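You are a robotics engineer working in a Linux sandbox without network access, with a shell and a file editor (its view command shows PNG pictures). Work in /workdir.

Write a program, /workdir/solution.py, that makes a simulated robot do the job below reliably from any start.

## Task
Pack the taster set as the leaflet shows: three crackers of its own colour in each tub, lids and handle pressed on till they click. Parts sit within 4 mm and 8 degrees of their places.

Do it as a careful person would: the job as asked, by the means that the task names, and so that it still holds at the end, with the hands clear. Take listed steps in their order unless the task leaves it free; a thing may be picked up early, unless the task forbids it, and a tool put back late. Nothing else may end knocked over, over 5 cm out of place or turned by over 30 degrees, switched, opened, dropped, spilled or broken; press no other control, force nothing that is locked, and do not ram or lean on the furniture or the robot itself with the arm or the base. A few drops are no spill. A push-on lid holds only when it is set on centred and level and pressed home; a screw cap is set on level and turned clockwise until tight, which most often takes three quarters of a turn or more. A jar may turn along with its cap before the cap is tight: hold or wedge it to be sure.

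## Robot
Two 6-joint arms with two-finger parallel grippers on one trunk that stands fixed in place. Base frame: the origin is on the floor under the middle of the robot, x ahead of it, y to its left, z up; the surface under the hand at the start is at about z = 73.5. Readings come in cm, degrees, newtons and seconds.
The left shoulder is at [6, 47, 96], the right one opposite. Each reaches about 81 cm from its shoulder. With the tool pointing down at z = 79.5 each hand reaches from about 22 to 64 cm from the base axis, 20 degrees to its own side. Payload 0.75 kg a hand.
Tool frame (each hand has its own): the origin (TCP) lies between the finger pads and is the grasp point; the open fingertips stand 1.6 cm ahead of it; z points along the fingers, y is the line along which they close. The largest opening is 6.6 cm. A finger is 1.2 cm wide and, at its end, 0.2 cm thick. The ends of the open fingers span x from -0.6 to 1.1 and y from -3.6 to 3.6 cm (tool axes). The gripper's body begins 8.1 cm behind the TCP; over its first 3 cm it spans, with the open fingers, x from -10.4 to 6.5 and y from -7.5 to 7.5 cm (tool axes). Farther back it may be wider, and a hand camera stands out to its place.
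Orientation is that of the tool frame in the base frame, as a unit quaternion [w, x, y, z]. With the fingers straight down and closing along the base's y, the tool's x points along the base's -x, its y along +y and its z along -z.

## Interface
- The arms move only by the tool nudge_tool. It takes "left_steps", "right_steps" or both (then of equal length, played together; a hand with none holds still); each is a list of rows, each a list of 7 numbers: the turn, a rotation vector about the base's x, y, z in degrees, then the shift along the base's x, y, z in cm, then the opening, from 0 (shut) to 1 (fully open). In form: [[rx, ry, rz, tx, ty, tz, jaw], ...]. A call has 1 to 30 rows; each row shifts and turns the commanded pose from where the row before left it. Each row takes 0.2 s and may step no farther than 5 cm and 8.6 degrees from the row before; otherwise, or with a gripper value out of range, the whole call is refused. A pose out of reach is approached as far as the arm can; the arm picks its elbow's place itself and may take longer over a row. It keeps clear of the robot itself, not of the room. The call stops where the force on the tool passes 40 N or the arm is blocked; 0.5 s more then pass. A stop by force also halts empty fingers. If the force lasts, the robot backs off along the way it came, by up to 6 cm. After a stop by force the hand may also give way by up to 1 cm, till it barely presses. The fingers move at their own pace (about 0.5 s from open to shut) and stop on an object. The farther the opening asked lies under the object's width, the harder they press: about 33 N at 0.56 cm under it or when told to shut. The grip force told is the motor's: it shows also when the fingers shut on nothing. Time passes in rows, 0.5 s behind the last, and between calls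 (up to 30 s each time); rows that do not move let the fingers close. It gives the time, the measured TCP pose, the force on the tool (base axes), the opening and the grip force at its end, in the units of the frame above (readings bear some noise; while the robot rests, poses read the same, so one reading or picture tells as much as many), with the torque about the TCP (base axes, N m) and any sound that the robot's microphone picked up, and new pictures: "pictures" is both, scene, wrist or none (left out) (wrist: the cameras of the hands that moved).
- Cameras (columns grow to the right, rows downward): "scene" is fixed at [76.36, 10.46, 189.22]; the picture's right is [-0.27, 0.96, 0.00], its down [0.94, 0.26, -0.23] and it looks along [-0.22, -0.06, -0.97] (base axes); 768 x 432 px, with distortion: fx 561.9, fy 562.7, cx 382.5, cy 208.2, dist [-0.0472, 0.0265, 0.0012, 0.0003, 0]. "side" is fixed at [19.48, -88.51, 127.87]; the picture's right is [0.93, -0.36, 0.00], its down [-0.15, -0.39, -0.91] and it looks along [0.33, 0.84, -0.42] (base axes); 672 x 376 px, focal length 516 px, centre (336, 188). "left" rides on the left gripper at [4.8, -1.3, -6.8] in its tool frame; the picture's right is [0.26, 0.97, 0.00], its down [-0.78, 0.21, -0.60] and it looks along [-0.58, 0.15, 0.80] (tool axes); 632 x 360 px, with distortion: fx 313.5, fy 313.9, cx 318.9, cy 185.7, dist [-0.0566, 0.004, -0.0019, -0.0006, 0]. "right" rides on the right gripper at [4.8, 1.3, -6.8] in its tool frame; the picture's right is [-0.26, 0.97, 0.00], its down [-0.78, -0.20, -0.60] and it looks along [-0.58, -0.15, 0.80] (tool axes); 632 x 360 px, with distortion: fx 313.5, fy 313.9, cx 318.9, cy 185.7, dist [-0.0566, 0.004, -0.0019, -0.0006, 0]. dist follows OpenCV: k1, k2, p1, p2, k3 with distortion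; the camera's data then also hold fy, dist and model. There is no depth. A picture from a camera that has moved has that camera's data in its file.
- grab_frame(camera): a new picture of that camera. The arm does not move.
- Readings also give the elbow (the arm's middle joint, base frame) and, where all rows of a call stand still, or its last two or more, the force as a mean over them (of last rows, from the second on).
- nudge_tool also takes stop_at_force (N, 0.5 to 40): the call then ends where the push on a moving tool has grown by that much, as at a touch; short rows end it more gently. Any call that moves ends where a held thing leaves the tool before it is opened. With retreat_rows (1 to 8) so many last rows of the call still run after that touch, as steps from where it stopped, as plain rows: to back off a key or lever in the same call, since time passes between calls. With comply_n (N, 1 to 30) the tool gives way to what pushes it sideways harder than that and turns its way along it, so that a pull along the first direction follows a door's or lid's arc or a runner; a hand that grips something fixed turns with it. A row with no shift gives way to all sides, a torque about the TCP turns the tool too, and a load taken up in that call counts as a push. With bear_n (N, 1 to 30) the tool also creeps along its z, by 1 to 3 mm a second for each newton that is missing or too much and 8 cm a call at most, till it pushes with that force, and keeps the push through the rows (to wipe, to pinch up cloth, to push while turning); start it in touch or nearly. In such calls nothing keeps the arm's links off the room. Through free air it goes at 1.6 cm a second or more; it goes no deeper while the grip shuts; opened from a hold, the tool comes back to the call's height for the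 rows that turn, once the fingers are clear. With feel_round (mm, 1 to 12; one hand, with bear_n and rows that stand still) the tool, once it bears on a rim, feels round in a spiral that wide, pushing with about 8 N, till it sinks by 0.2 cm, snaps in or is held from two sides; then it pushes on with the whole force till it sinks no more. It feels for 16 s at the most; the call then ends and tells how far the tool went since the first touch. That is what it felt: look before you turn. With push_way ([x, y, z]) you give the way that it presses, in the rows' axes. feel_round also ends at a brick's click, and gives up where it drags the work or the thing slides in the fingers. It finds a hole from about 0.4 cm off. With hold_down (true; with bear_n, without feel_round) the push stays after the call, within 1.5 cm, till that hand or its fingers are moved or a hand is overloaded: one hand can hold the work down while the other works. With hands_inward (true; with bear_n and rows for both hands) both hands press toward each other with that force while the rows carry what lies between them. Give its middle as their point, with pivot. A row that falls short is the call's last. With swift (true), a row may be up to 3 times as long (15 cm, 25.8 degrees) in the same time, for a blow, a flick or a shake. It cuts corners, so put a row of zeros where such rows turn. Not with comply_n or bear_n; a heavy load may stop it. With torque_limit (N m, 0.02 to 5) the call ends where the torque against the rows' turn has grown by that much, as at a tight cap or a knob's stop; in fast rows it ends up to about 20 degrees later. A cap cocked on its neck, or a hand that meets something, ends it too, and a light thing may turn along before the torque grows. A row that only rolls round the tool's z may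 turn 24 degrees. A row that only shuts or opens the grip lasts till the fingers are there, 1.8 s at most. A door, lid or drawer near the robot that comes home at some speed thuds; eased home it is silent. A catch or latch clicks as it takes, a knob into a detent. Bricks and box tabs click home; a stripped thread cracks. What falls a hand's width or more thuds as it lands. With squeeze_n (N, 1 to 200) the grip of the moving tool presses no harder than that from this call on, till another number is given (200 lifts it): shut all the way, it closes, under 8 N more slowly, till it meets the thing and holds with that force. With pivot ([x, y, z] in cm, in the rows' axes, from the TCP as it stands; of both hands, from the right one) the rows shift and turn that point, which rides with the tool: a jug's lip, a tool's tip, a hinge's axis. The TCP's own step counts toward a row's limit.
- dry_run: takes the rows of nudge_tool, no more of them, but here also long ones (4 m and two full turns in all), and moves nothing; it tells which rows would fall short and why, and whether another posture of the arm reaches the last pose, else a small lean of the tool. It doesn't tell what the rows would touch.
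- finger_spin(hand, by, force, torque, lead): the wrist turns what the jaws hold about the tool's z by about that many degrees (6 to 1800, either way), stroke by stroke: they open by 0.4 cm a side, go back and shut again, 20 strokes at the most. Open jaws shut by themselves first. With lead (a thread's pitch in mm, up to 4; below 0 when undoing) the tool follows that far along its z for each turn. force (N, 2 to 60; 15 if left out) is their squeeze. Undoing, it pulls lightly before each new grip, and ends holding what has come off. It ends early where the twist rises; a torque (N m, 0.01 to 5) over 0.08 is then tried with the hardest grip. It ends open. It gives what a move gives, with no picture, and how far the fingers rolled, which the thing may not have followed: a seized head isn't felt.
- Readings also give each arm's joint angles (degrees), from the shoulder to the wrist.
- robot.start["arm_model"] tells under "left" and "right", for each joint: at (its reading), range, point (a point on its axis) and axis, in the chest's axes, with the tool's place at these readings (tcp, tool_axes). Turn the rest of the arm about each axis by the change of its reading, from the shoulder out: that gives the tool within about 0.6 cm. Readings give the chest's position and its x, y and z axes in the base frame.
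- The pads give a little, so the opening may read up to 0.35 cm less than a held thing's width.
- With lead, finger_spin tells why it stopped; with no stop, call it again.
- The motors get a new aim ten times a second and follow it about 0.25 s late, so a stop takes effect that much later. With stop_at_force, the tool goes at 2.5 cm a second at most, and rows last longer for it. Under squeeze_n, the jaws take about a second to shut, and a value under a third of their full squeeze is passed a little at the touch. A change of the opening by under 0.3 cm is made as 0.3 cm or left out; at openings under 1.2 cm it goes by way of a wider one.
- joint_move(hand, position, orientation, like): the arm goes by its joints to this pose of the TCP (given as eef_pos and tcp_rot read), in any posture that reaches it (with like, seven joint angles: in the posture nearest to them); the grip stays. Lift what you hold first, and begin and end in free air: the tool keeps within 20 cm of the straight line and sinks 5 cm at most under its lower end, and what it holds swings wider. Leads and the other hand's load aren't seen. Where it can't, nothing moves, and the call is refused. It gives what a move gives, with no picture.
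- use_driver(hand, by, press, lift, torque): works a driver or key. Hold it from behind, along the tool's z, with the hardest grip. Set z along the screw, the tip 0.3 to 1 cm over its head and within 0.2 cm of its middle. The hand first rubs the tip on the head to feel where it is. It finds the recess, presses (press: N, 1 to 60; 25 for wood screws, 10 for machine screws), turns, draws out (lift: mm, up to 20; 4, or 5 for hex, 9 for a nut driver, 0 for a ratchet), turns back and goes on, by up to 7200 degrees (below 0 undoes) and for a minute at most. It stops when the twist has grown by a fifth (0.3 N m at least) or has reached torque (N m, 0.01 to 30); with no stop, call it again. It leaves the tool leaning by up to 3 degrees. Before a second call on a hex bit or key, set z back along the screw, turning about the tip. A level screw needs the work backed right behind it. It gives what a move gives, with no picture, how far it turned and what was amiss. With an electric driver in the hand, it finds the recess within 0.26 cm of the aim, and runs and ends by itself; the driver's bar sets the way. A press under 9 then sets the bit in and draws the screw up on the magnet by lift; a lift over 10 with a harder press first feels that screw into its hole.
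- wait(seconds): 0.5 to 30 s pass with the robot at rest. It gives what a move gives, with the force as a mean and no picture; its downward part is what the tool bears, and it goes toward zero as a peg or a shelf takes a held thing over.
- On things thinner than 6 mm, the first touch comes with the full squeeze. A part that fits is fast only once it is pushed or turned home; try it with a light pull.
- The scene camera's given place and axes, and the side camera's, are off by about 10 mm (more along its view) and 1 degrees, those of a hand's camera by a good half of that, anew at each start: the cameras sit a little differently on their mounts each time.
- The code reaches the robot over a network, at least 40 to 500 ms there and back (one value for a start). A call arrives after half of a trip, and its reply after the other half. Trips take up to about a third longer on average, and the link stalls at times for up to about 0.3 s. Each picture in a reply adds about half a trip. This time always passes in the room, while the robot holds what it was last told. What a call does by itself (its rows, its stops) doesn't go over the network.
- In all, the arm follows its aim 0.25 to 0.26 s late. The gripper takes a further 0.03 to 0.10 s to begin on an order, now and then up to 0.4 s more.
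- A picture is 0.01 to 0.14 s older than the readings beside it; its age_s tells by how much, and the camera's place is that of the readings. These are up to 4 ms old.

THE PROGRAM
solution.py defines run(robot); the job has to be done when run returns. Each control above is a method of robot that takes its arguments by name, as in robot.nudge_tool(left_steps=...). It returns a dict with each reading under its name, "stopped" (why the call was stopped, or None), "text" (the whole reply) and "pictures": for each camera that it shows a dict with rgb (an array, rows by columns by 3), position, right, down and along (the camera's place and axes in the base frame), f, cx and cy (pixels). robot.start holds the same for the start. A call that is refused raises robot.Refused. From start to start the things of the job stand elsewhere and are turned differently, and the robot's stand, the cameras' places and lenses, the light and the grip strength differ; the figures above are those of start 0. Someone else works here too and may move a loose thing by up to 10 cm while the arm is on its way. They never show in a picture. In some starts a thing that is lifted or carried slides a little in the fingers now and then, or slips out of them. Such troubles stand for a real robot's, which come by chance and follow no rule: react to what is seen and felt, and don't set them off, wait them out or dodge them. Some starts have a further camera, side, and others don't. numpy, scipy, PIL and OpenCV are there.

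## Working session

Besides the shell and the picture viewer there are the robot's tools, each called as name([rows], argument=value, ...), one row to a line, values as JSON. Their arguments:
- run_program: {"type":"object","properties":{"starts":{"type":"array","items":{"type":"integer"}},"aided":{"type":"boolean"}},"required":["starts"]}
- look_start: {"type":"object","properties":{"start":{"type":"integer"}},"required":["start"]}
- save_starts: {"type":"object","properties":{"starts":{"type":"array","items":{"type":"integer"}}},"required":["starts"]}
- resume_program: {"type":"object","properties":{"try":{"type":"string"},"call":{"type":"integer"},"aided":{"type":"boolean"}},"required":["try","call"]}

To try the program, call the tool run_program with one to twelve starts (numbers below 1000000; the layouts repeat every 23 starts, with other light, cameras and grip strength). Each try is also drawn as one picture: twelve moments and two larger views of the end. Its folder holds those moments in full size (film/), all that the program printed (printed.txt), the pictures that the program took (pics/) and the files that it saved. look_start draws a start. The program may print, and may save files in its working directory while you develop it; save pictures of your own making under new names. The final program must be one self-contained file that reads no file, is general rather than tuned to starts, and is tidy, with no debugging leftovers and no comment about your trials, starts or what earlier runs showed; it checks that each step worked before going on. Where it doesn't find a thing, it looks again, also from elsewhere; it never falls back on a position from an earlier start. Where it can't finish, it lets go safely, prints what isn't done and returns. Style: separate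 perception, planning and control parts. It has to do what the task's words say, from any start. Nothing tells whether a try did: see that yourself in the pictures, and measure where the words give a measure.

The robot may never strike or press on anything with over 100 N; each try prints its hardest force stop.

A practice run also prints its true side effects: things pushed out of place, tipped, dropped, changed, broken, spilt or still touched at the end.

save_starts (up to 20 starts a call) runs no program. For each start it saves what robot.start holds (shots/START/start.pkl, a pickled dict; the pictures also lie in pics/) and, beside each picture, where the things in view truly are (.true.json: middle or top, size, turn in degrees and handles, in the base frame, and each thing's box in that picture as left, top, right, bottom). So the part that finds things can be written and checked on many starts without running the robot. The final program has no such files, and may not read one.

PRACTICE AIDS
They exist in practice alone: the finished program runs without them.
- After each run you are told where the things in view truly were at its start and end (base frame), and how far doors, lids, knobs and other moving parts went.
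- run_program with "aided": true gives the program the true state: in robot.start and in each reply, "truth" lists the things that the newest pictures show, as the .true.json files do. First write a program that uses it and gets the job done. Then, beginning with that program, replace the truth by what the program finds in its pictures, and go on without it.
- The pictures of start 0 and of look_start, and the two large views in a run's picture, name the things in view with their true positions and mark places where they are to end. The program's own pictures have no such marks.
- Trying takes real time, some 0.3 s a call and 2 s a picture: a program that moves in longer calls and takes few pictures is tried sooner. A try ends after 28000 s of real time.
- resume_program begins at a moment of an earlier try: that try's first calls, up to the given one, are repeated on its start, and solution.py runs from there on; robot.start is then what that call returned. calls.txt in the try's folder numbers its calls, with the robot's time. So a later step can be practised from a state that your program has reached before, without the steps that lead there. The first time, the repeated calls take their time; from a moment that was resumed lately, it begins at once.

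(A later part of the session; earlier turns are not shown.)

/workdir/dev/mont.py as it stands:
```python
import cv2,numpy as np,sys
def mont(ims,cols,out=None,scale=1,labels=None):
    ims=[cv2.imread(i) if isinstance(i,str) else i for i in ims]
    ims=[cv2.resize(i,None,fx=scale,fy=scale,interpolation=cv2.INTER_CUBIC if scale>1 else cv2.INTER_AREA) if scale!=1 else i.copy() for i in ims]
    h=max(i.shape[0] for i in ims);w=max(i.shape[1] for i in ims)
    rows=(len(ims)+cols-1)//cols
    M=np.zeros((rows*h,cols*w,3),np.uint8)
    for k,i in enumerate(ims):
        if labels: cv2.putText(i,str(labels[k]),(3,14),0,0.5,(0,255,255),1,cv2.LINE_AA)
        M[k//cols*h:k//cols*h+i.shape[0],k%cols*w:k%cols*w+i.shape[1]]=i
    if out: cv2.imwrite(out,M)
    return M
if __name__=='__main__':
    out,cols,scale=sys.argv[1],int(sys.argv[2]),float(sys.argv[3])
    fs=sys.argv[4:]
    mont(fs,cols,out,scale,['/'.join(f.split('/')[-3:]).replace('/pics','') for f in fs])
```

View /workdir/v/a.png

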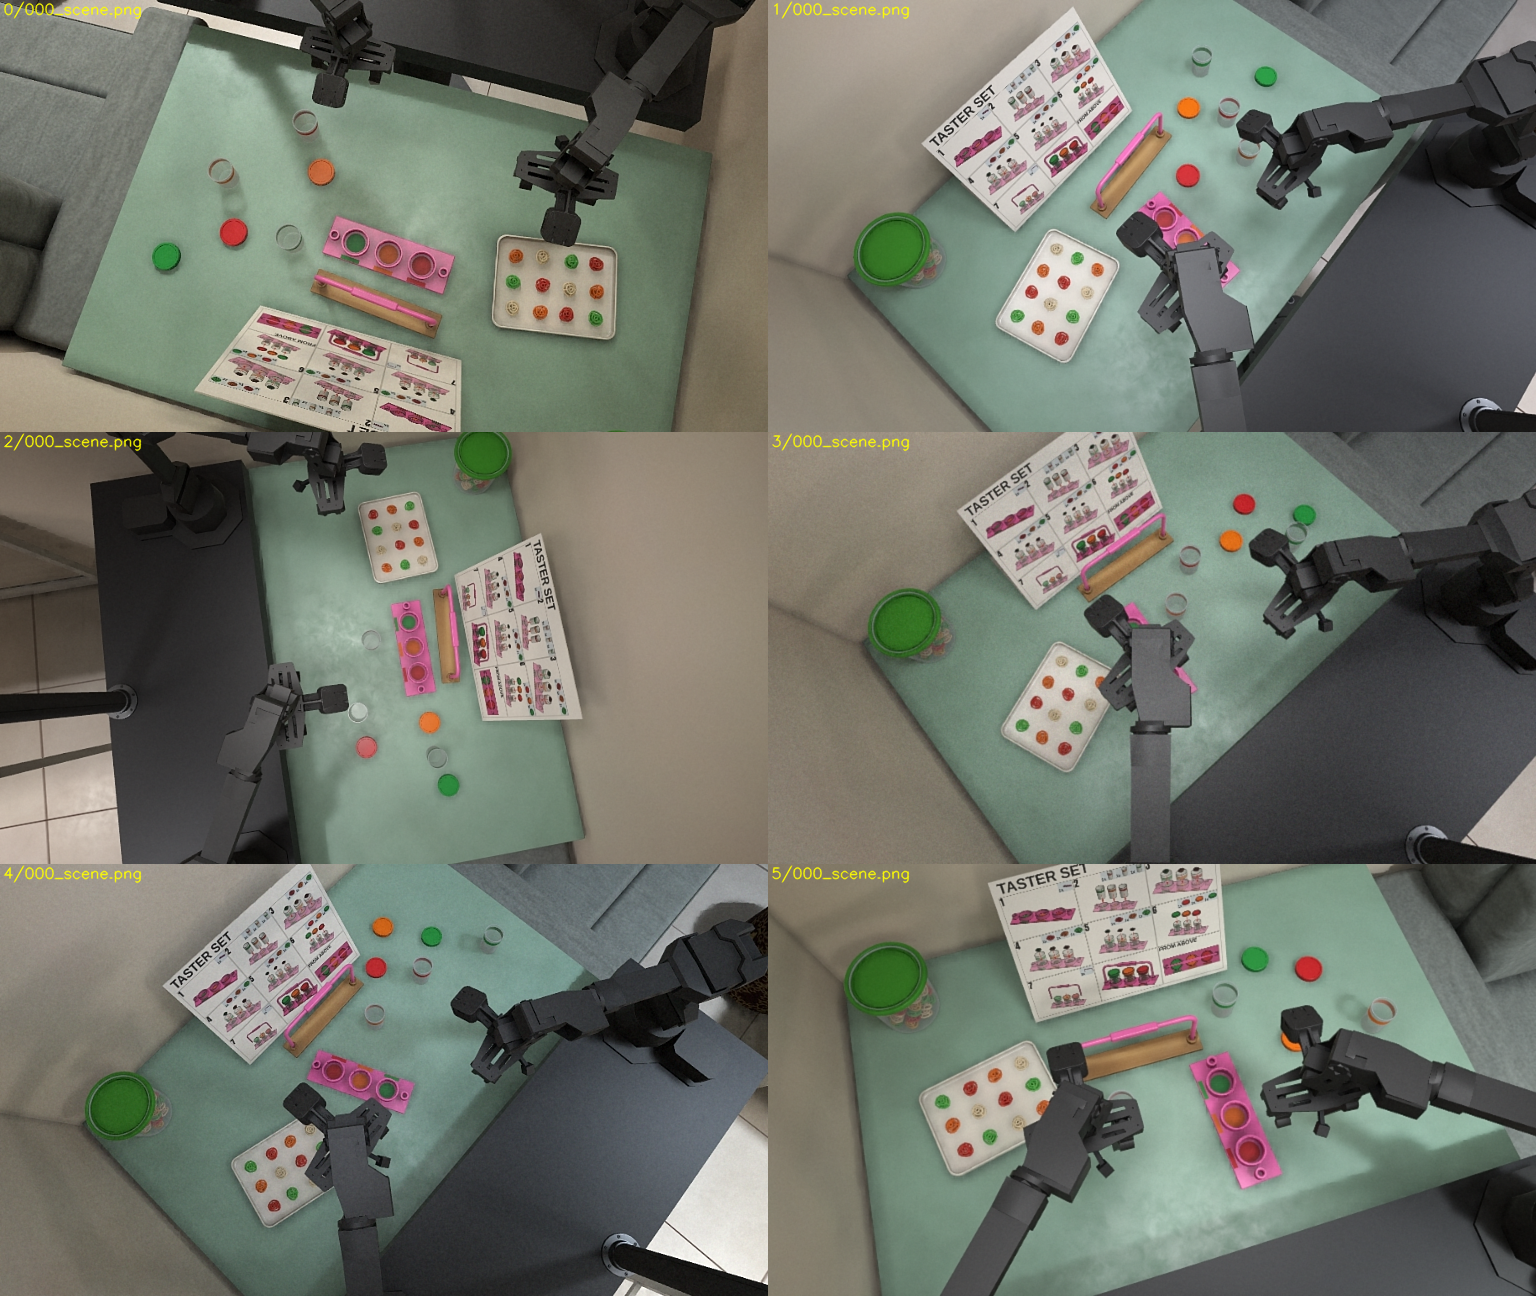

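View /workdir/v/b.png

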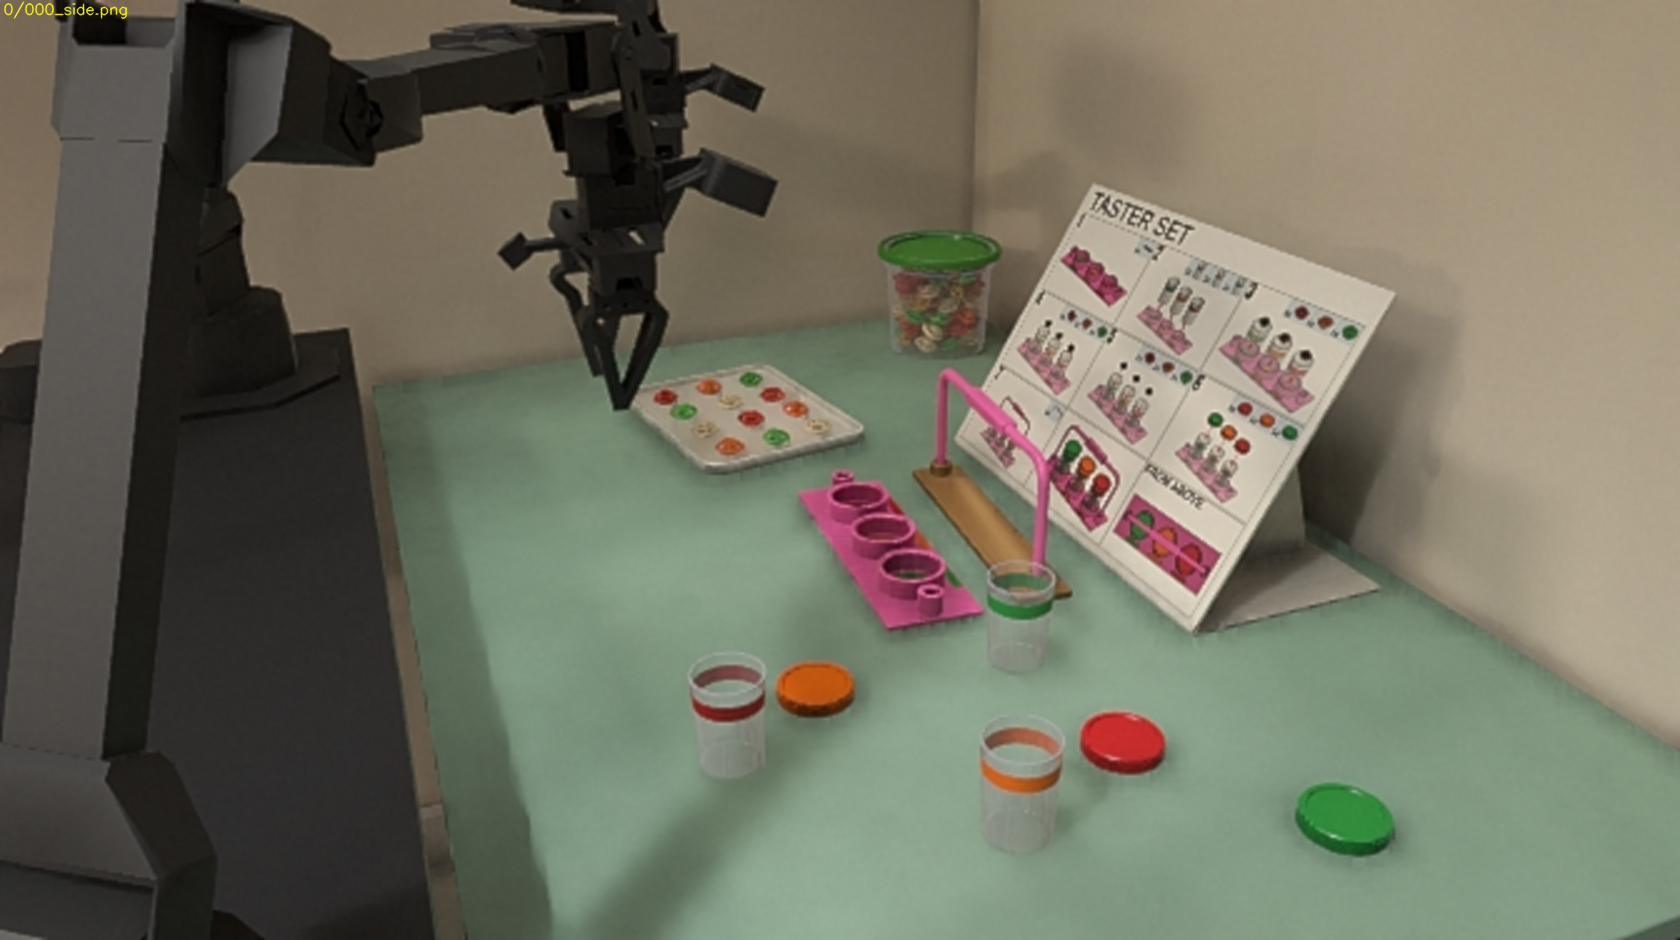

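View /workdir/v/c.png

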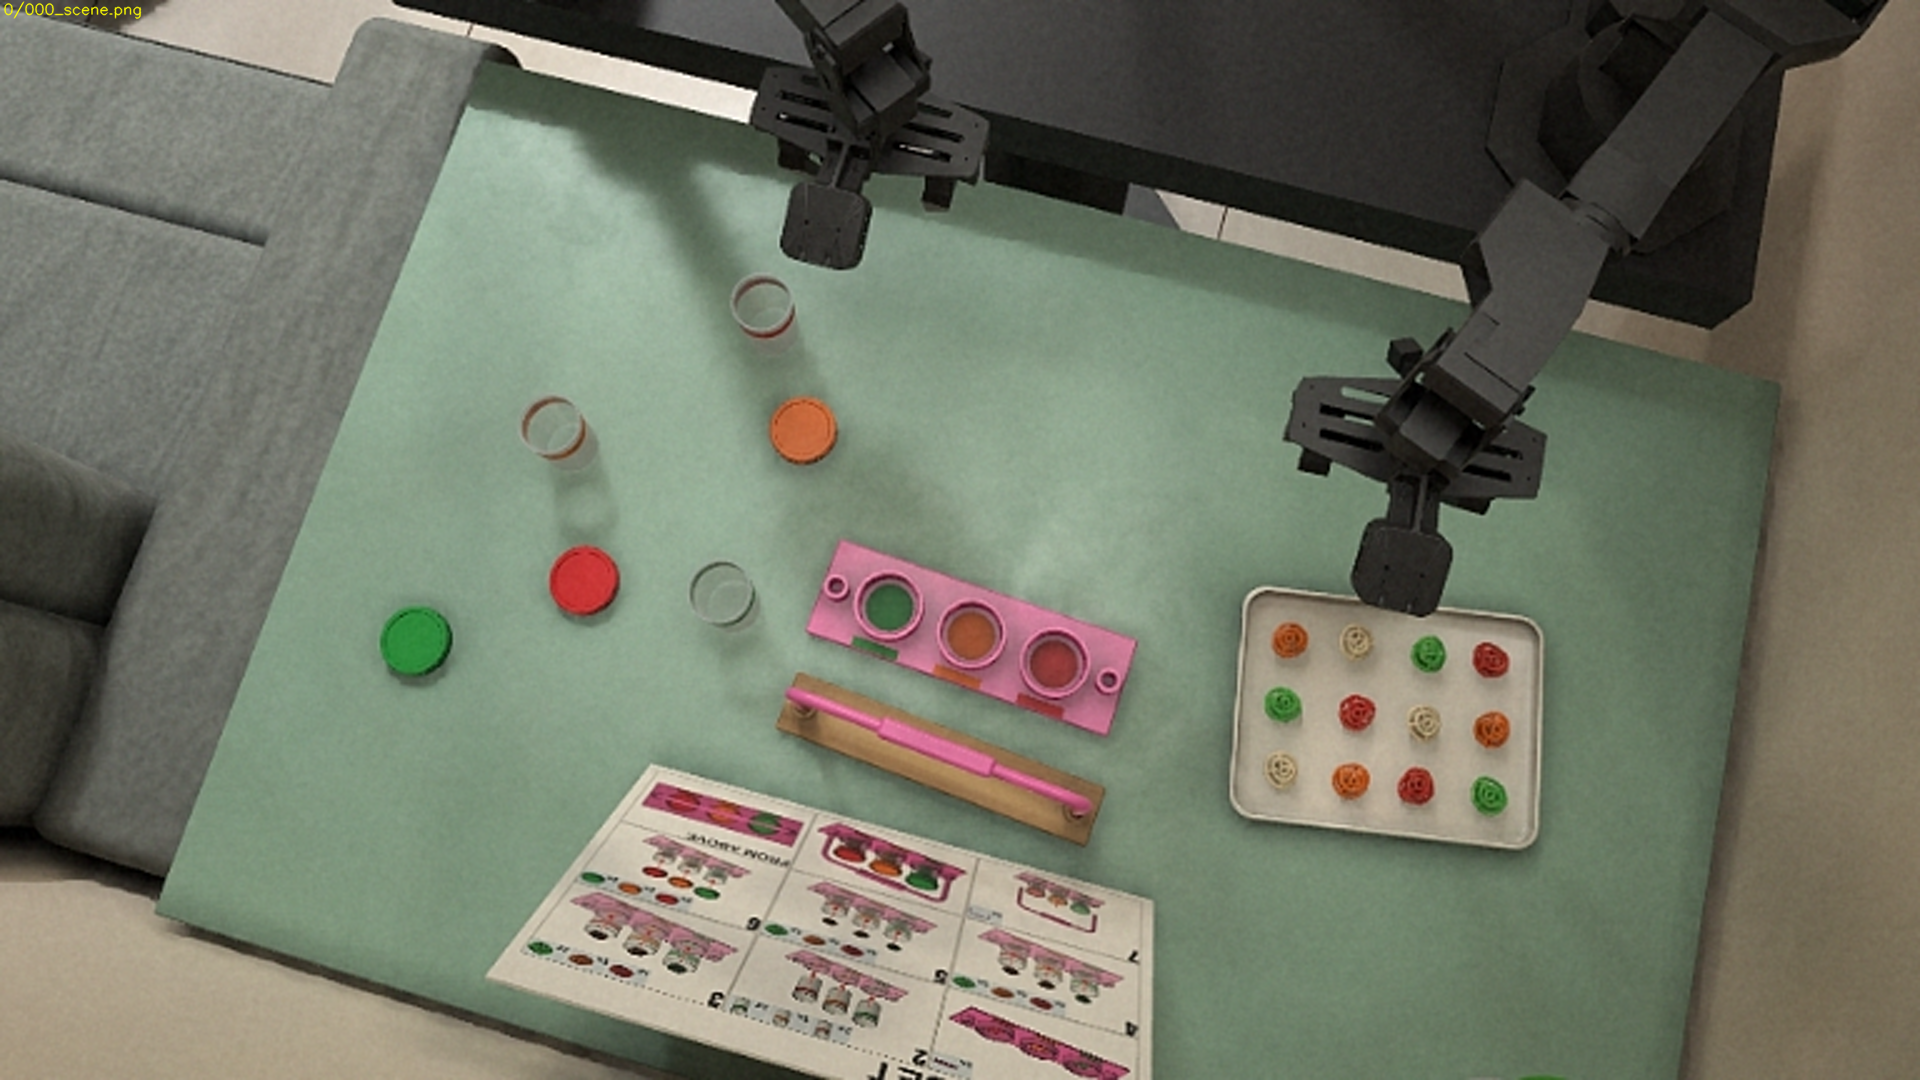

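```bash
cd /workdir; python3 dev/mont.py v/a.png 2 1 shots/{6,7,8,9,10,11}/pics/000_scene.png
python3 dev/mont.py v/b.png 2 1 shots/{12,13,14,15,16,17}/pics/000_scene.png
python3 dev/mont.py v/c.png 2 1 shots/{18,19,20,21,22}/pics/000_scene.png
python3 - <<'EOF'
import json,pickle,glob
for s in range(23):
    T={}
    for c in ['scene','side','left','right']:
        try: d=json.load(open(f'shots/{s}/pics/000_{c}.true.json'))
        except: continue
        for t in d['things']:
            T[(t['name'],tuple(t['centre']))]=t
    st=pickle.load(open(f'shots/{s}/start.pkl','rb'))
    print(s,'cam',st['pictures']['scene']['position'],'L',st['left_eef_pos'],'R',st['right_eef_pos'], st['chest position'])
    print('   ',[(k[0].replace('taster ',''),k[1][:2],t['yaw'] if 'carr' in k[0] or 'hand' in k[0] else '') for k,t in sorted(T.items()) if 'cracker' not in k[0]])
    cr=[k[1] for k in T if 'cracker' in k[0]]
    import numpy as np
    print('    crackers',len(cr),np.min(cr,0),np.max(cr,0))
EOF
```

```text
0 cam [ 76.36  10.46 189.22] L [45.45, 30.02, 99.73] R [34.29, -7.99, 99.11] [-0.01, -0.0, 96.0]
    [('green lid', (72.2, -38.7), ''), ('green tub', (62.2, -13.9), ''), ('orange lid', (46.1, -12.6), ''), ('orange tub', (52.7, -31.6), ''), ('pink tub carrier', (59.4, 6.0), 86.0), ('red lid', (63.5, -26.7), ''), ('red tub', (38.0, -17.9), '')]
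    crackers 9 [50.2 31.5 74.7] [62.7 49.7 74.7]
1 cam [ 31.9   32.43 178.36] L [35.61, 21.79, 107.0] R [34.67, -6.17, 98.5] [-0.01, -0.01, 96.0]
    [('green lid', (57.3, -41.8), ''), ('green tub', (71.8, -32.3), ''), ('orange lid', (66.6, -21.1), ''), ('orange tub', (47.3, -19.3), ''), ('pink tub carrier', (44.7, 6.6), -6.0), ('red lid', (54.9, -6.4), ''), ('red tub', (57.4, -24.8), '')]
    crackers 9 [51.3 24.8 74.7] [64.7 43.7 74.7]
2 cam [ 44.94  -6.13 183.23] L [41.39, 33.81, 107.07] R [27.8, -7.53, 104.81] [-0.01, -0.0, 95.98]
    [('green lid', (59.4, -36.5), ''), ('green tub', (57.0, -27.7), ''), ('orange lid', (57.2, -19.0), ''), ('orange tub', (38.5, -12.7), ''), ('pink tub carrier', (56.3, 2.2), -90.0), ('red lid', (39.0, -22.8), ''), ('red tub', (45.0, 5.6), '')]
    crackers 9 [51.5 26.  74.7] [63.2 43.4 74.7]
3 cam [ 25.66  29.54 177.75] L [35.85, 21.48, 106.1] R [28.47, -4.54, 104.71] [0.02, 0.02, 96.01]
    [('green lid', (47.1, -41.7), ''), ('green tub', (43.7, -32.6), ''), ('orange lid', (54.2, -21.9), ''), ('orange tub', (49.3, 1.6), ''), ('pink tub carrier', (45.4, 13.1), 174.0), ('red lid', (59.7, -32.1), ''), ('red tub', (56.2, -9.1), '')]
    crackers 9 [41.4 26.1 74.7] [55.6 45.6 74.7]
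4 cam [ 29.8   21.97 180.63] L [35.53, 22.01, 107.44] R [27.72, -7.91, 104.02] [0.01, -0.01, 96.0]
    [('green lid', (61.9, -35.3), ''), ('green tub', (48.3, -43.8), ''), ('orange lid', (73.9, -28.4), ''), ('orange tub', (56.6, -6.0), ''), ('pink tub carrier', (48.7, 8.3), 22.0), ('red lid', (66.9, -17.8), ''), ('red tub', (56.3, -24.1), '')]
    crackers 9 [39.2 26.8 74.7] [54.  44.4 74.7]
5 cam [ 17.01  17.51 179.41] L [36.6, 20.05, 99.81] R [33.52, -10.78, 98.81] [-0.0, -0.0, 95.99]
    [('green lid', (73.2, -22.8), ''), ('green tub', (64.3, -12.2), ''), ('orange lid', (53.4, -24.4), ''), ('orange tub', (52.1, -41.0), ''), ('pink tub carrier', (41.2, -6.8), -176.0), ('red lid', (67.7, -33.1), ''), ('red tub', (48.1, 13.7), '')]
    crackers 9 [49.4 28.1 74.7] [62.6 46.9 74.7]
6 cam [ 22.22 -10.2  184.24] L [44.69, 32.63, 99.23] R [34.15, -8.64, 102.73] [0.01, 0.01, 96.02]
    [('green lid', (63.7, -39.0), ''), ('green tub', (62.5, -23.9), ''), ('orange lid', (41.8, 7.9), ''), ('orange tub', (74.1, -38.9), ''), ('pink tub carrier', (55.1, 8.9), -87.0), ('red lid', (34.9, -27.7), ''), ('red tub', (48.4, -12.8), '')]
    crackers 9 [48.3 29.8 74.7] [60.9 47.1 74.7]
7 cam [ 22.36 -18.72 184.68] L [44.61, 34.32, 97.29] R [34.54, -6.59, 97.15] [-0.01, 0.0, 96.0]
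    [('green lid', (38.0, -15.1), ''), ('green tub', (38.3, -26.1), ''), ('orange lid', (55.6, -46.6), ''), ('orange tub', (57.6, -19.1), ''), ('pink tub carrier', (58.0, -0.4), -90.0), ('red lid', (58.7, -29.3), ''), ('red tub', (44.8, -1.9), '')]
    crackers 9 [46.  28.8 74.7] [63.3 46.3 74.7]
8 cam [ 78.75   7.37 210.72] L [37.4, 18.27, 97.2] R [33.13, -11.96, 102.42] [-0.02, -0.01, 96.0]
    [('green lid', (59.8, -35.7), ''), ('green tub', (33.6, -15.5), ''), ('orange lid', (48.1, -38.8), ''), ('orange tub', (57.3, -26.7), ''), ('pink tub carrier', (40.5, -1.8), -165.0), ('red lid', (69.5, -25.9), ''), ('red tub', (47.8, -21.3), '')]
    crackers 9 [38.7 19.1 74.7] [52.1 38.  74.7]
9 cam [ 24.6   35.6  174.18] L [35.12, 22.54, 103.05] R [28.66, -2.99, 103.62] [0.0, -0.01, 95.99]
    [('green lid', (40.0, -18.6), ''), ('green tub', (35.8, 3.0), ''), ('orange lid', (37.1, -33.0), ''), ('orange tub', (67.3, -29.8), ''), ('pink tub carrier', (55.6, 0.8), -96.0), ('red lid', (53.0, -18.6), ''), ('red tub', (43.2, -5.5), '')]
    crackers 9 [41.9 28.2 74.7] [53.8 45.8 74.7]
10 cam [ 42.79 -20.01 184.12] L [35.38, 22.3, 105.53] R [39.57, -12.94, 96.88] [-0.0, -0.0, 96.0]
    [('green lid', (48.4, -12.8), ''), ('green tub', (64.0, -37.6), ''), ('orange lid', (53.0, -30.7), ''), ('orange tub', (39.2, -21.4), ''), ('pink tub carrier', (48.5, 3.4), 31.0), ('red lid', (65.0, -18.6), ''), ('red tub', (75.2, -35.8), '')]
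    crackers 9 [40.  24.5 74.7] [57.  42.  74.7]
11 cam [ 27.84  -3.73 175.24] L [27.27, 9.65, 106.97] R [37.96, -17.23, 99.05] [0.0, -0.0, 95.99]
    [('green lid', (50.4, -36.4), ''), ('green tub', (50.5, -23.5), ''), ('orange lid', (60.4, -18.1), ''), ('orange tub', (34.5, -30.5), ''), ('pink tub carrier', (44.2, -5.1), -6.0), ('red lid', (62.7, -30.7), ''), ('red tub', (72.8, -30.4), '')]
    crackers 9 [41.6 13.  74.7] [53.1 30.1 74.7]
12 cam [ 59.48 -13.82 180.33] L [31.61, 15.83, 103.13] R [38.86, -14.85, 97.76] [-0.0, -0.0, 96.0]
    [('green lid', (61.2, -40.7), ''), ('green tub', (35.3, -21.6), ''), ('orange lid', (73.7, -29.4), ''), ('orange tub', (50.1, -41.8), ''), ('pink tub carrier', (54.8, -3.5), -84.0), ('red lid', (55.3, -28.4), ''), ('red tub', (40.9, -8.6), '')]
    crackers 9 [40.8 17.5 74.7] [52.7 35.1 74.7]
13 cam [ 24.3   -2.48 183.36] L [34.54, 23.49, 106.02] R [35.07, -3.93, 102.3] [-0.03, 0.01, 95.99]
    [('green lid', (71.9, -32.0), ''), ('green tub', (48.0, -27.0), ''), ('orange lid', (57.4, -6.8), ''), ('orange tub', (49.3, -42.6), ''), ('pink tub carrier', (48.0, 7.1), 166.0), ('red lid', (66.4, -18.7), ''), ('red tub', (45.2, -11.8), '')]
    crackers 9 [53.4 28.4 74.7] [65.5 45.6 74.7]
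14 cam [ 16.47  29.91 209.3 ] L [35.57, 21.88, 105.17] R [39.77, -12.27, 97.1] [0.01, -0.02, 96.0]
    [('green lid', (51.6, -30.8), ''), ('green tub', (70.9, -30.8), ''), ('orange lid', (43.2, -0.9), ''), ('orange tub', (66.5, -19.8), ''), ('pink tub carrier', (54.8, -1.2), -89.0), ('red lid', (44.8, -20.5), ''), ('red tub', (57.8, -21.8), '')]
    crackers 9 [52.5 26.5 74.7] [64.3 43.6 74.7]
15 cam [ 57.74 -14.28 186.47] L [36.93, 19.46, 98.51] R [39.03, -14.47, 97.15] [-0.0, -0.01, 95.99]
    [('green lid', (69.8, -39.4), ''), ('green tub', (42.6, -25.7), ''), ('orange lid', (68.8, -17.4), ''), ('orange tub', (50.4, -37.4), ''), ('pink tub carrier', (45.3, 3.0), 178.0), ('red lid', (45.6, -9.9), ''), ('red tub', (54.5, -26.7), '')]
    crackers 9 [39.2 20.2 74.7] [56.7 37.7 74.7]
16 cam [ 61.48  12.47 222.98] L [38.77, 24.5, 97.43] R [33.4, -11.27, 104.43] [-0.01, -0.01, 96.01]
    [('green lid', (70.9, -38.7), ''), ('green tub', (59.0, -36.1), ''), ('orange lid', (57.3, -19.7), ''), ('orange tub', (41.3, -39.0), ''), ('pink tub carrier', (52.8, 0.4), -102.0), ('red lid', (70.6, -29.7), ''), ('red tub', (34.6, -13.9), '')]
    crackers 9 [44.6 22.7 74.7] [56.  39.9 74.7]
17 cam [ 23.95  -8.38 184.36] L [37.38, 30.1, 106.19] R [34.66, -6.12, 97.96] [-0.0, 0.01, 96.0]
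    [('green lid', (55.4, -34.3), ''), ('green tub', (55.2, -19.6), ''), ('orange lid', (64.7, -19.5), ''), ('orange tub', (35.5, -21.4), ''), ('pink tub carrier', (46.0, 1.9), -16.0), ('red lid', (67.9, -35.8), ''), ('red tub', (51.9, 14.7), '')]
    crackers 9 [48.  26.3 74.7] [63.1 44.  74.7]
18 cam [ 26.17 -15.25 186.62] L [45.37, 37.41, 99.97] R [27.95, -7.25, 104.86] [-0.01, -0.0, 96.01]
    [('green lid', (70.7, -41.1), ''), ('green tub', (58.4, -24.0), ''), ('orange lid', (48.4, -37.8), ''), ('orange tub', (42.0, -14.0), ''), ('pink tub carrier', (44.1, 14.0), 3.0), ('red lid', (74.7, -30.0), ''), ('red tub', (51.8, -1.6), '')]
    crackers 9 [40.5 26.8 74.7] [55.4 46.7 74.7]
19 cam [ 67.37 -12.23 175.75] L [36.23, 20.73, 104.71] R [33.37, -11.29, 100.69] [0.0, -0.01, 96.01]
    [('green lid', (41.9, -33.0), ''), ('green tub', (73.1, -26.0), ''), ('orange lid', (49.6, -16.3), ''), ('orange tub', (49.0, -6.8), ''), ('pink tub carrier', (45.0, 3.9), 174.0), ('red lid', (54.4, -30.8), ''), ('red tub', (41.2, -19.0), '')]
    crackers 9 [43.  18.7 74.7] [55.  36.4 74.7]
20 cam [ 36.18  19.84 186.68] L [34.49, 23.52, 106.92] R [28.75, -2.23, 107.15] [-0.0, -0.0, 96.01]
    [('green lid', (59.2, -26.4), ''), ('green tub', (46.9, -40.7), ''), ('orange lid', (63.5, -7.0), ''), ('orange tub', (68.5, -22.7), ''), ('pink tub carrier', (42.5, 10.6), 129.0), ('red lid', (32.7, -27.1), ''), ('red tub', (51.4, -13.9), '')]
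    crackers 9 [47.7 33.  74.7] [61.5 52.3 74.7]
21 cam [ 61.69  14.38 184.75] L [41.69, 27.92, 99.93] R [33.83, -9.74, 101.09] [0.0, -0.0, 96.01]
    [('green lid', (44.7, -24.0), ''), ('green tub', (40.8, -5.8), ''), ('orange lid', (52.8, -45.5), ''), ('orange tub', (35.3, -22.4), ''), ('pink tub carrier', (55.7, 1.2), -95.0), ('red lid', (60.3, -23.5), ''), ('red tub', (46.2, -35.9), '')]
    crackers 9 [52.  27.3 74.7] [63.  44.4 74.7]
22 cam [ 50.62 -23.68 222.2 ] L [37.7, 17.85, 100.22] R [27.71, -8.11, 105.33] [0.0, 0.01, 96.0]
    [('green lid', (52.9, -5.9), ''), ('green tub', (55.2, -28.6), ''), ('orange lid', (57.4, -14.7), ''), ('orange tub', (38.0, -24.5), ''), ('pink tub carrier', (46.8, 8.3), 165.0), ('red lid', (73.3, -37.9), ''), ('red tub', (40.7, -9.8), '')]
    crackers 9 [47.5 23.  74.7] [58.9 40.1 74.7]
```

View /workdir/v/a.png

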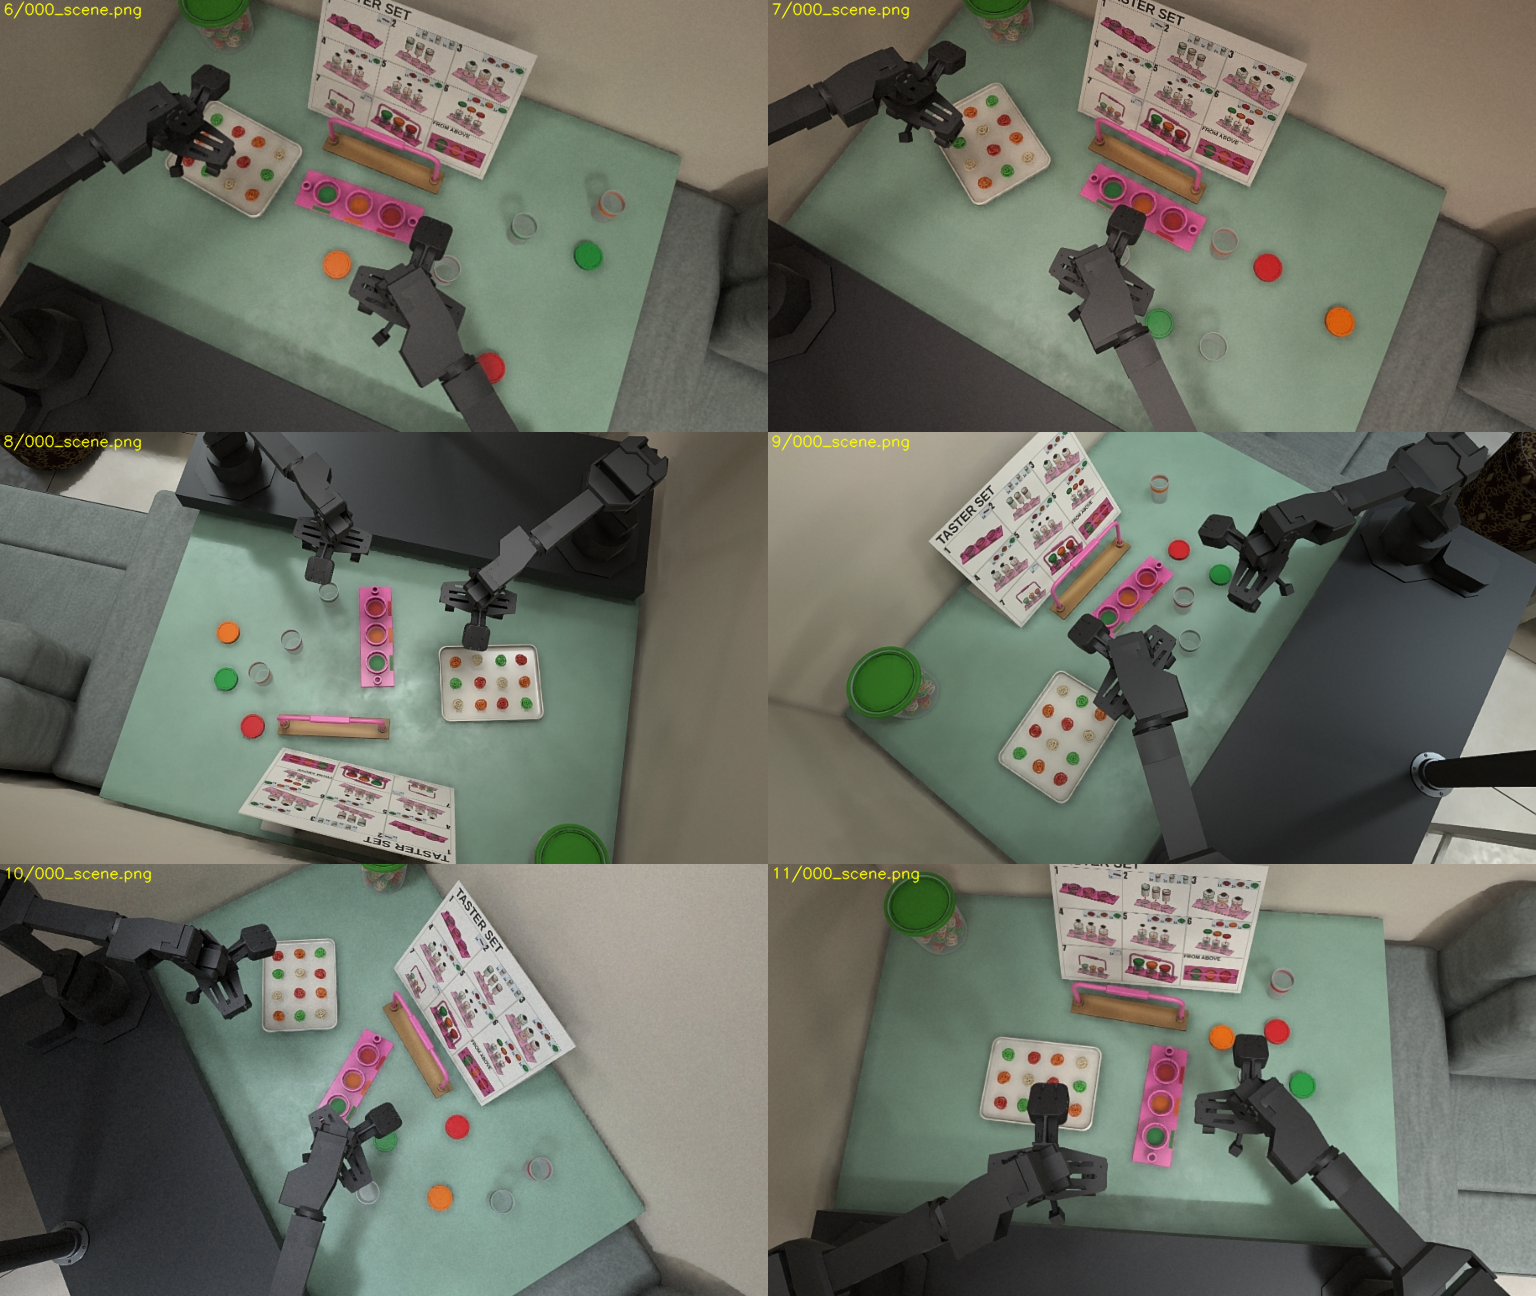

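View /workdir/v/b.png

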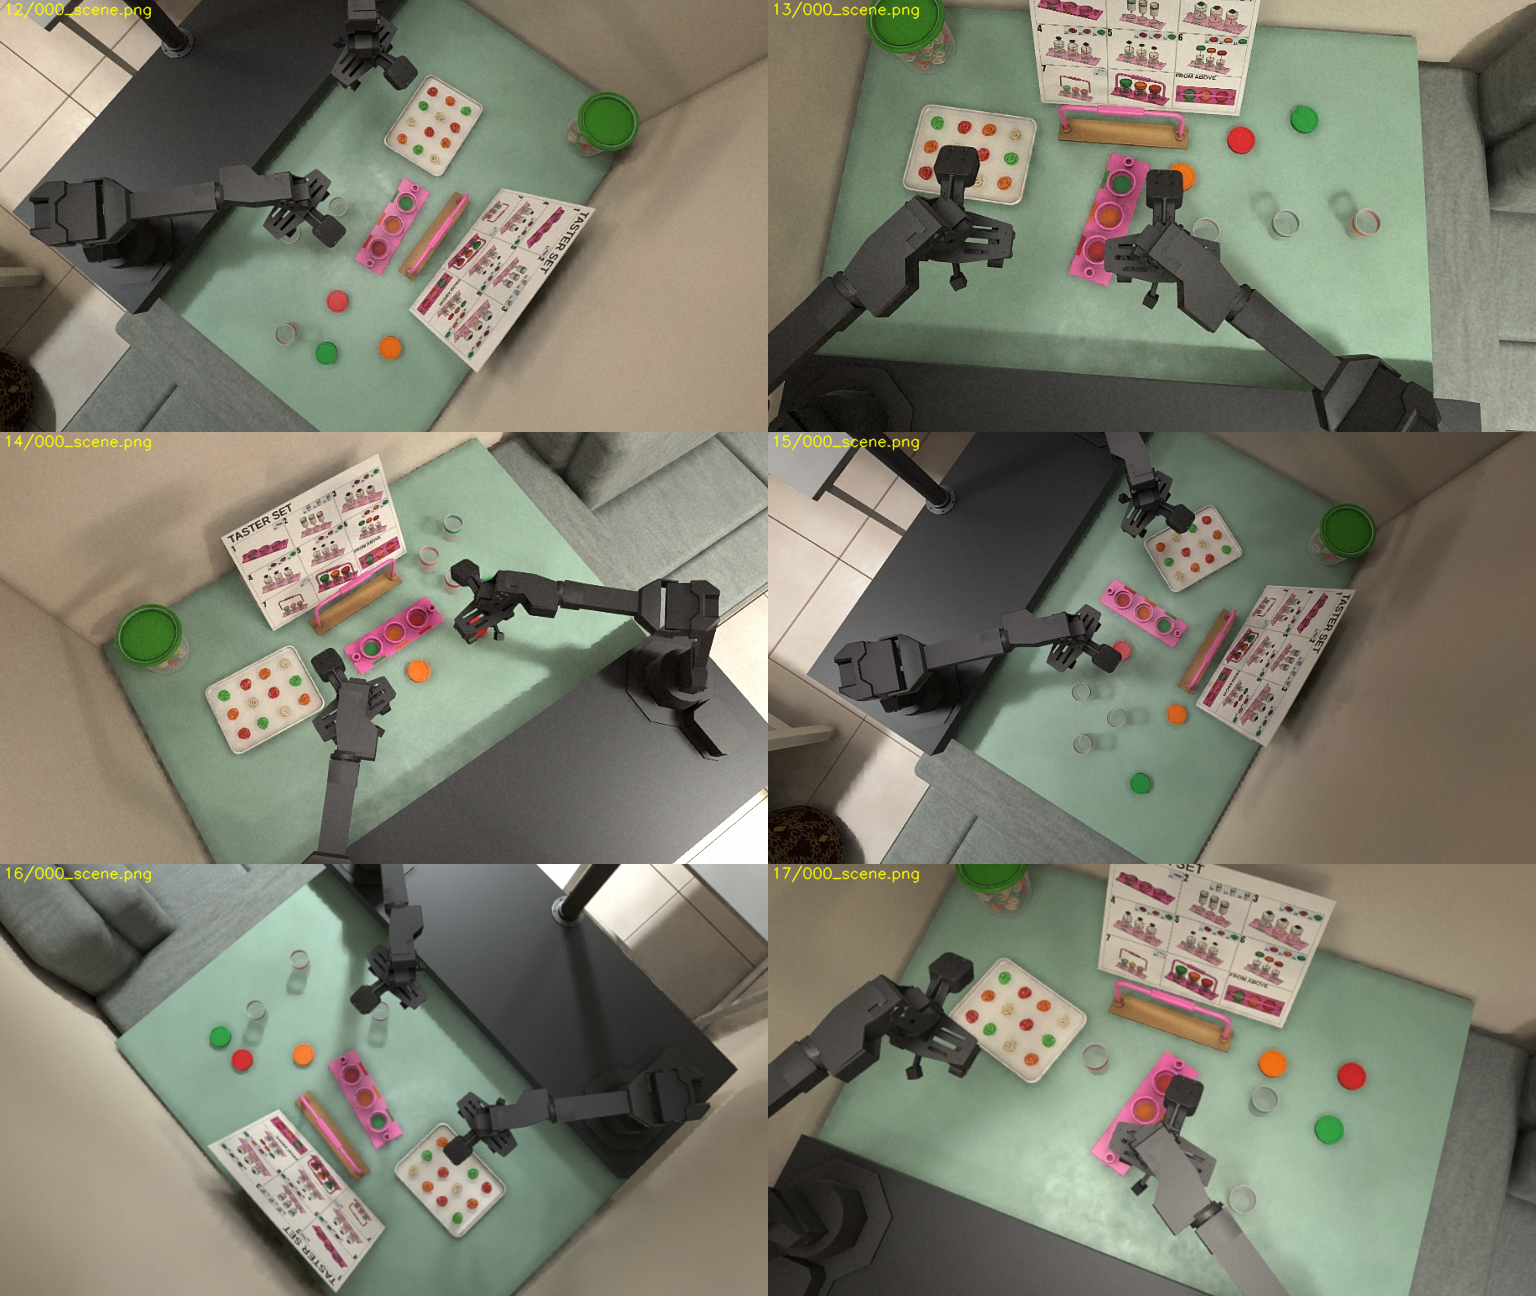

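View /workdir/v/c.png

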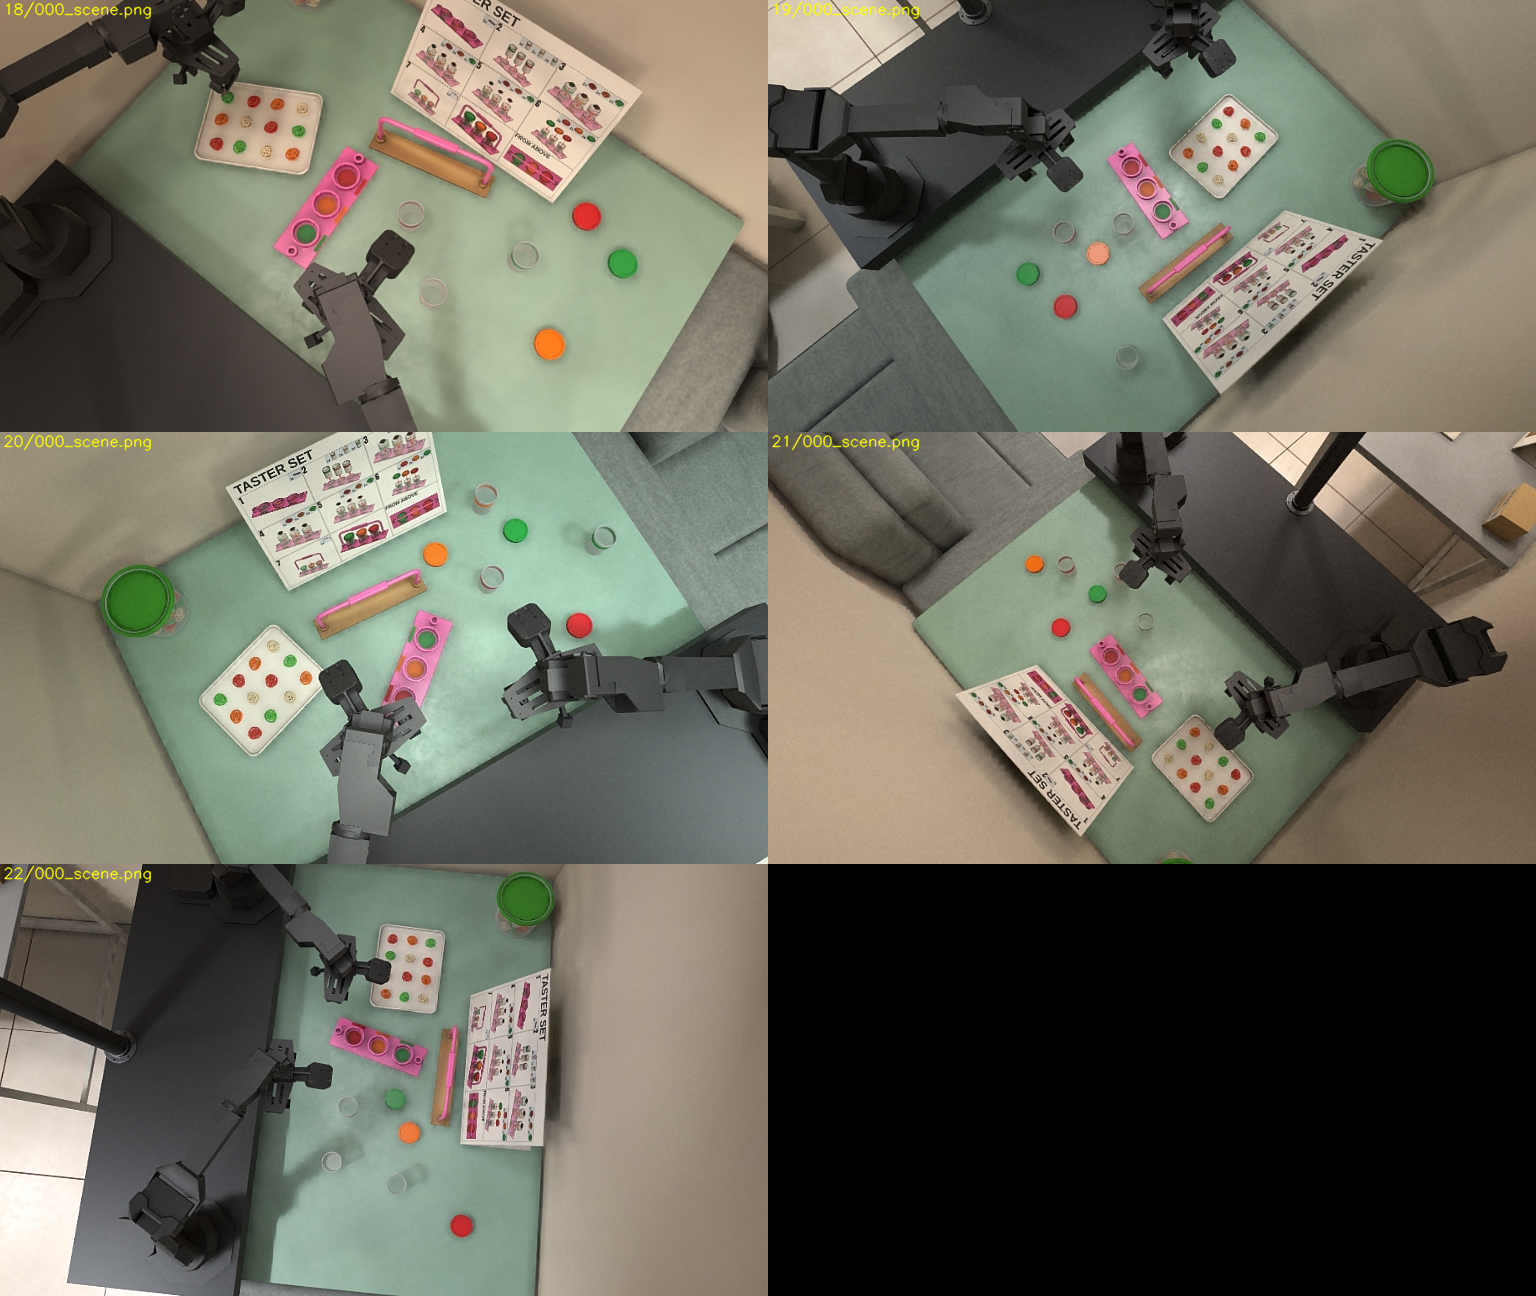

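```bash
cd /workdir; cat > dev/base.py <<'EOF'
import numpy as np, pickle, cv2, time
from scipy.spatial.transform import Rotation as Rot
np.set_printoptions(precision=2,suppress=True,linewidth=200)
DOWN=np.diag([-1.,1,-1])
def q2R(q): return Rot.from_quat([q[1],q[2],q[3],q[0]]).as_matrix()
def rv(v): return Rot.from_rotvec(np.radians(np.array(v,float))).as_matrix()
def yawR(a): return rv([0,0,a])@DOWN
class Dev:
    def __init__(s,robot):
        s.r=robot; s.last=robot.start; s.log=[('start',{},robot.start)]
        s.p={h:np.array(robot.start[h+'_eef_pos'],float) for h in('left','right')}
        s.R={h:q2R(robot.start[h+'_tcp_rot']) for h in('left','right')}
        s.j={h:1.0 for h in('left','right')}
    def call(s,name,tag='',**k):
        r=getattr(s.r,name)(**k); s.log.append((tag or name,k,r))
        if 'left_eef_pos' in r: s.last=r
        return r
    def pos(s,h): return np.array(s.last[h+'_eef_pos'],float)
    def rot(s,h): return q2R(s.last[h+'_tcp_rot'])
    def go(s,h,p=None,R=None,jaw=None,step=3.,tag='',hold=0,**k):
        p=s.p[h] if p is None else np.array(p,float); R=s.R[h] if R is None else R
        jaw=s.j[h] if jaw is None else jaw
        d=p-s.p[h]; w=np.degrees(Rot.from_matrix(R@s.R[h].T).as_rotvec())
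        n=int(max(1,np.ceil(np.linalg.norm(d)/step),np.ceil(np.linalg.norm(w)/7)))
        rows=[list(w/n)+list(d/n)+[jaw]]*n+[[0]*6+[jaw]]*hold
        while len(rows)>30:
            s.call('nudge_tool',**{h+'_steps':rows[:30]}); rows=rows[30:]
        r=s.call('nudge_tool',tag,**{h+'_steps':rows},**k)
        s.p[h]=p; s.R[h]=R; s.j[h]=jaw
        e=np.degrees(Rot.from_matrix(s.rot(h)@R.T).as_rotvec())
        print(len(s.log)-1,tag,h,'cmd',p,'err',s.pos(h)-p,'rot',e,'F',r[h+'_force'],'w',r[h+'_gripper_width'],r[h+'_grasp_force'],'t',r['clock'],r['stopped'] or '', r.get('sound',''))
        return r
    def save(s): pickle.dump(s.log,open('log.pkl','wb'))
EOF
cat > dev/e1.py <<'EOF'
def run(robot):
    d=Dev(robot)
    print(robot.start.get('truth'))
    r=d.go('left',[28,45,100],yawR(0),pictures='scene')
    print(r['text']); print(r.keys())
    d.go('right',[52,0,104],rv([0,-25,0])@yawR(12),pictures='wrist',tag='leaf')
    d.go('right',[66,8,101],rv([0,-30,0])@yawR(12),pictures='wrist',tag='leaf')
    d.go('right',[66,-6,101],rv([0,-30,0])@yawR(12),pictures='wrist',tag='leaf')
    d.go('right',[64,2,95],rv([0,-20,0])@yawR(12),pictures='wrist',tag='leaf')
    d.go('right',[53,5,92],yawR(12),pictures='wrist',tag='car')
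    d.go('right',[53,5,83],yawR(12),pictures='wrist',tag='car')
    d.go('right',jaw=0.5,pictures='wrist',tag='car',hold=2)
    d.go('right',jaw=0.0,pictures='wrist',tag='car',hold=2)
    r=d.call('grab_frame',camera='side'); print(r['text'],r.keys())
    d.go('right',[53,5,92],jaw=1)
    d.go('right',[38,-17.9,92],yawR(12),pictures='wrist',tag='tub')
    d.go('right',[38,-17.9,85],yawR(12),pictures='both',tag='tub')
    d.go('right',[38,-17.9,92],yawR(12))
    d.go('right',[63.5,-26.7,92],yawR(12),pictures='wrist',tag='lid')
    d.go('right',[63.5,-26.7,80],yawR(12),pictures='wrist',tag='lid')
    d.go('right',[63.5,-26.7,95],yawR(12))
    d.go('right',[25,-45,100],yawR(12))
    d.go('left',[55,38,90],yawR(-12),pictures='wrist',tag='crack')
    d.go('left',[57.3,38,81],yawR(-12),pictures='wrist',tag='crack')
    d.go('left',[57.3,38,100],yawR(-12))
    d.go('left',[25,45,100],yawR(-12),pictures='scene')
    d.save()
EOF
cat dev/base.py dev/e1.py > solution.py
```

```text
(no output)
```

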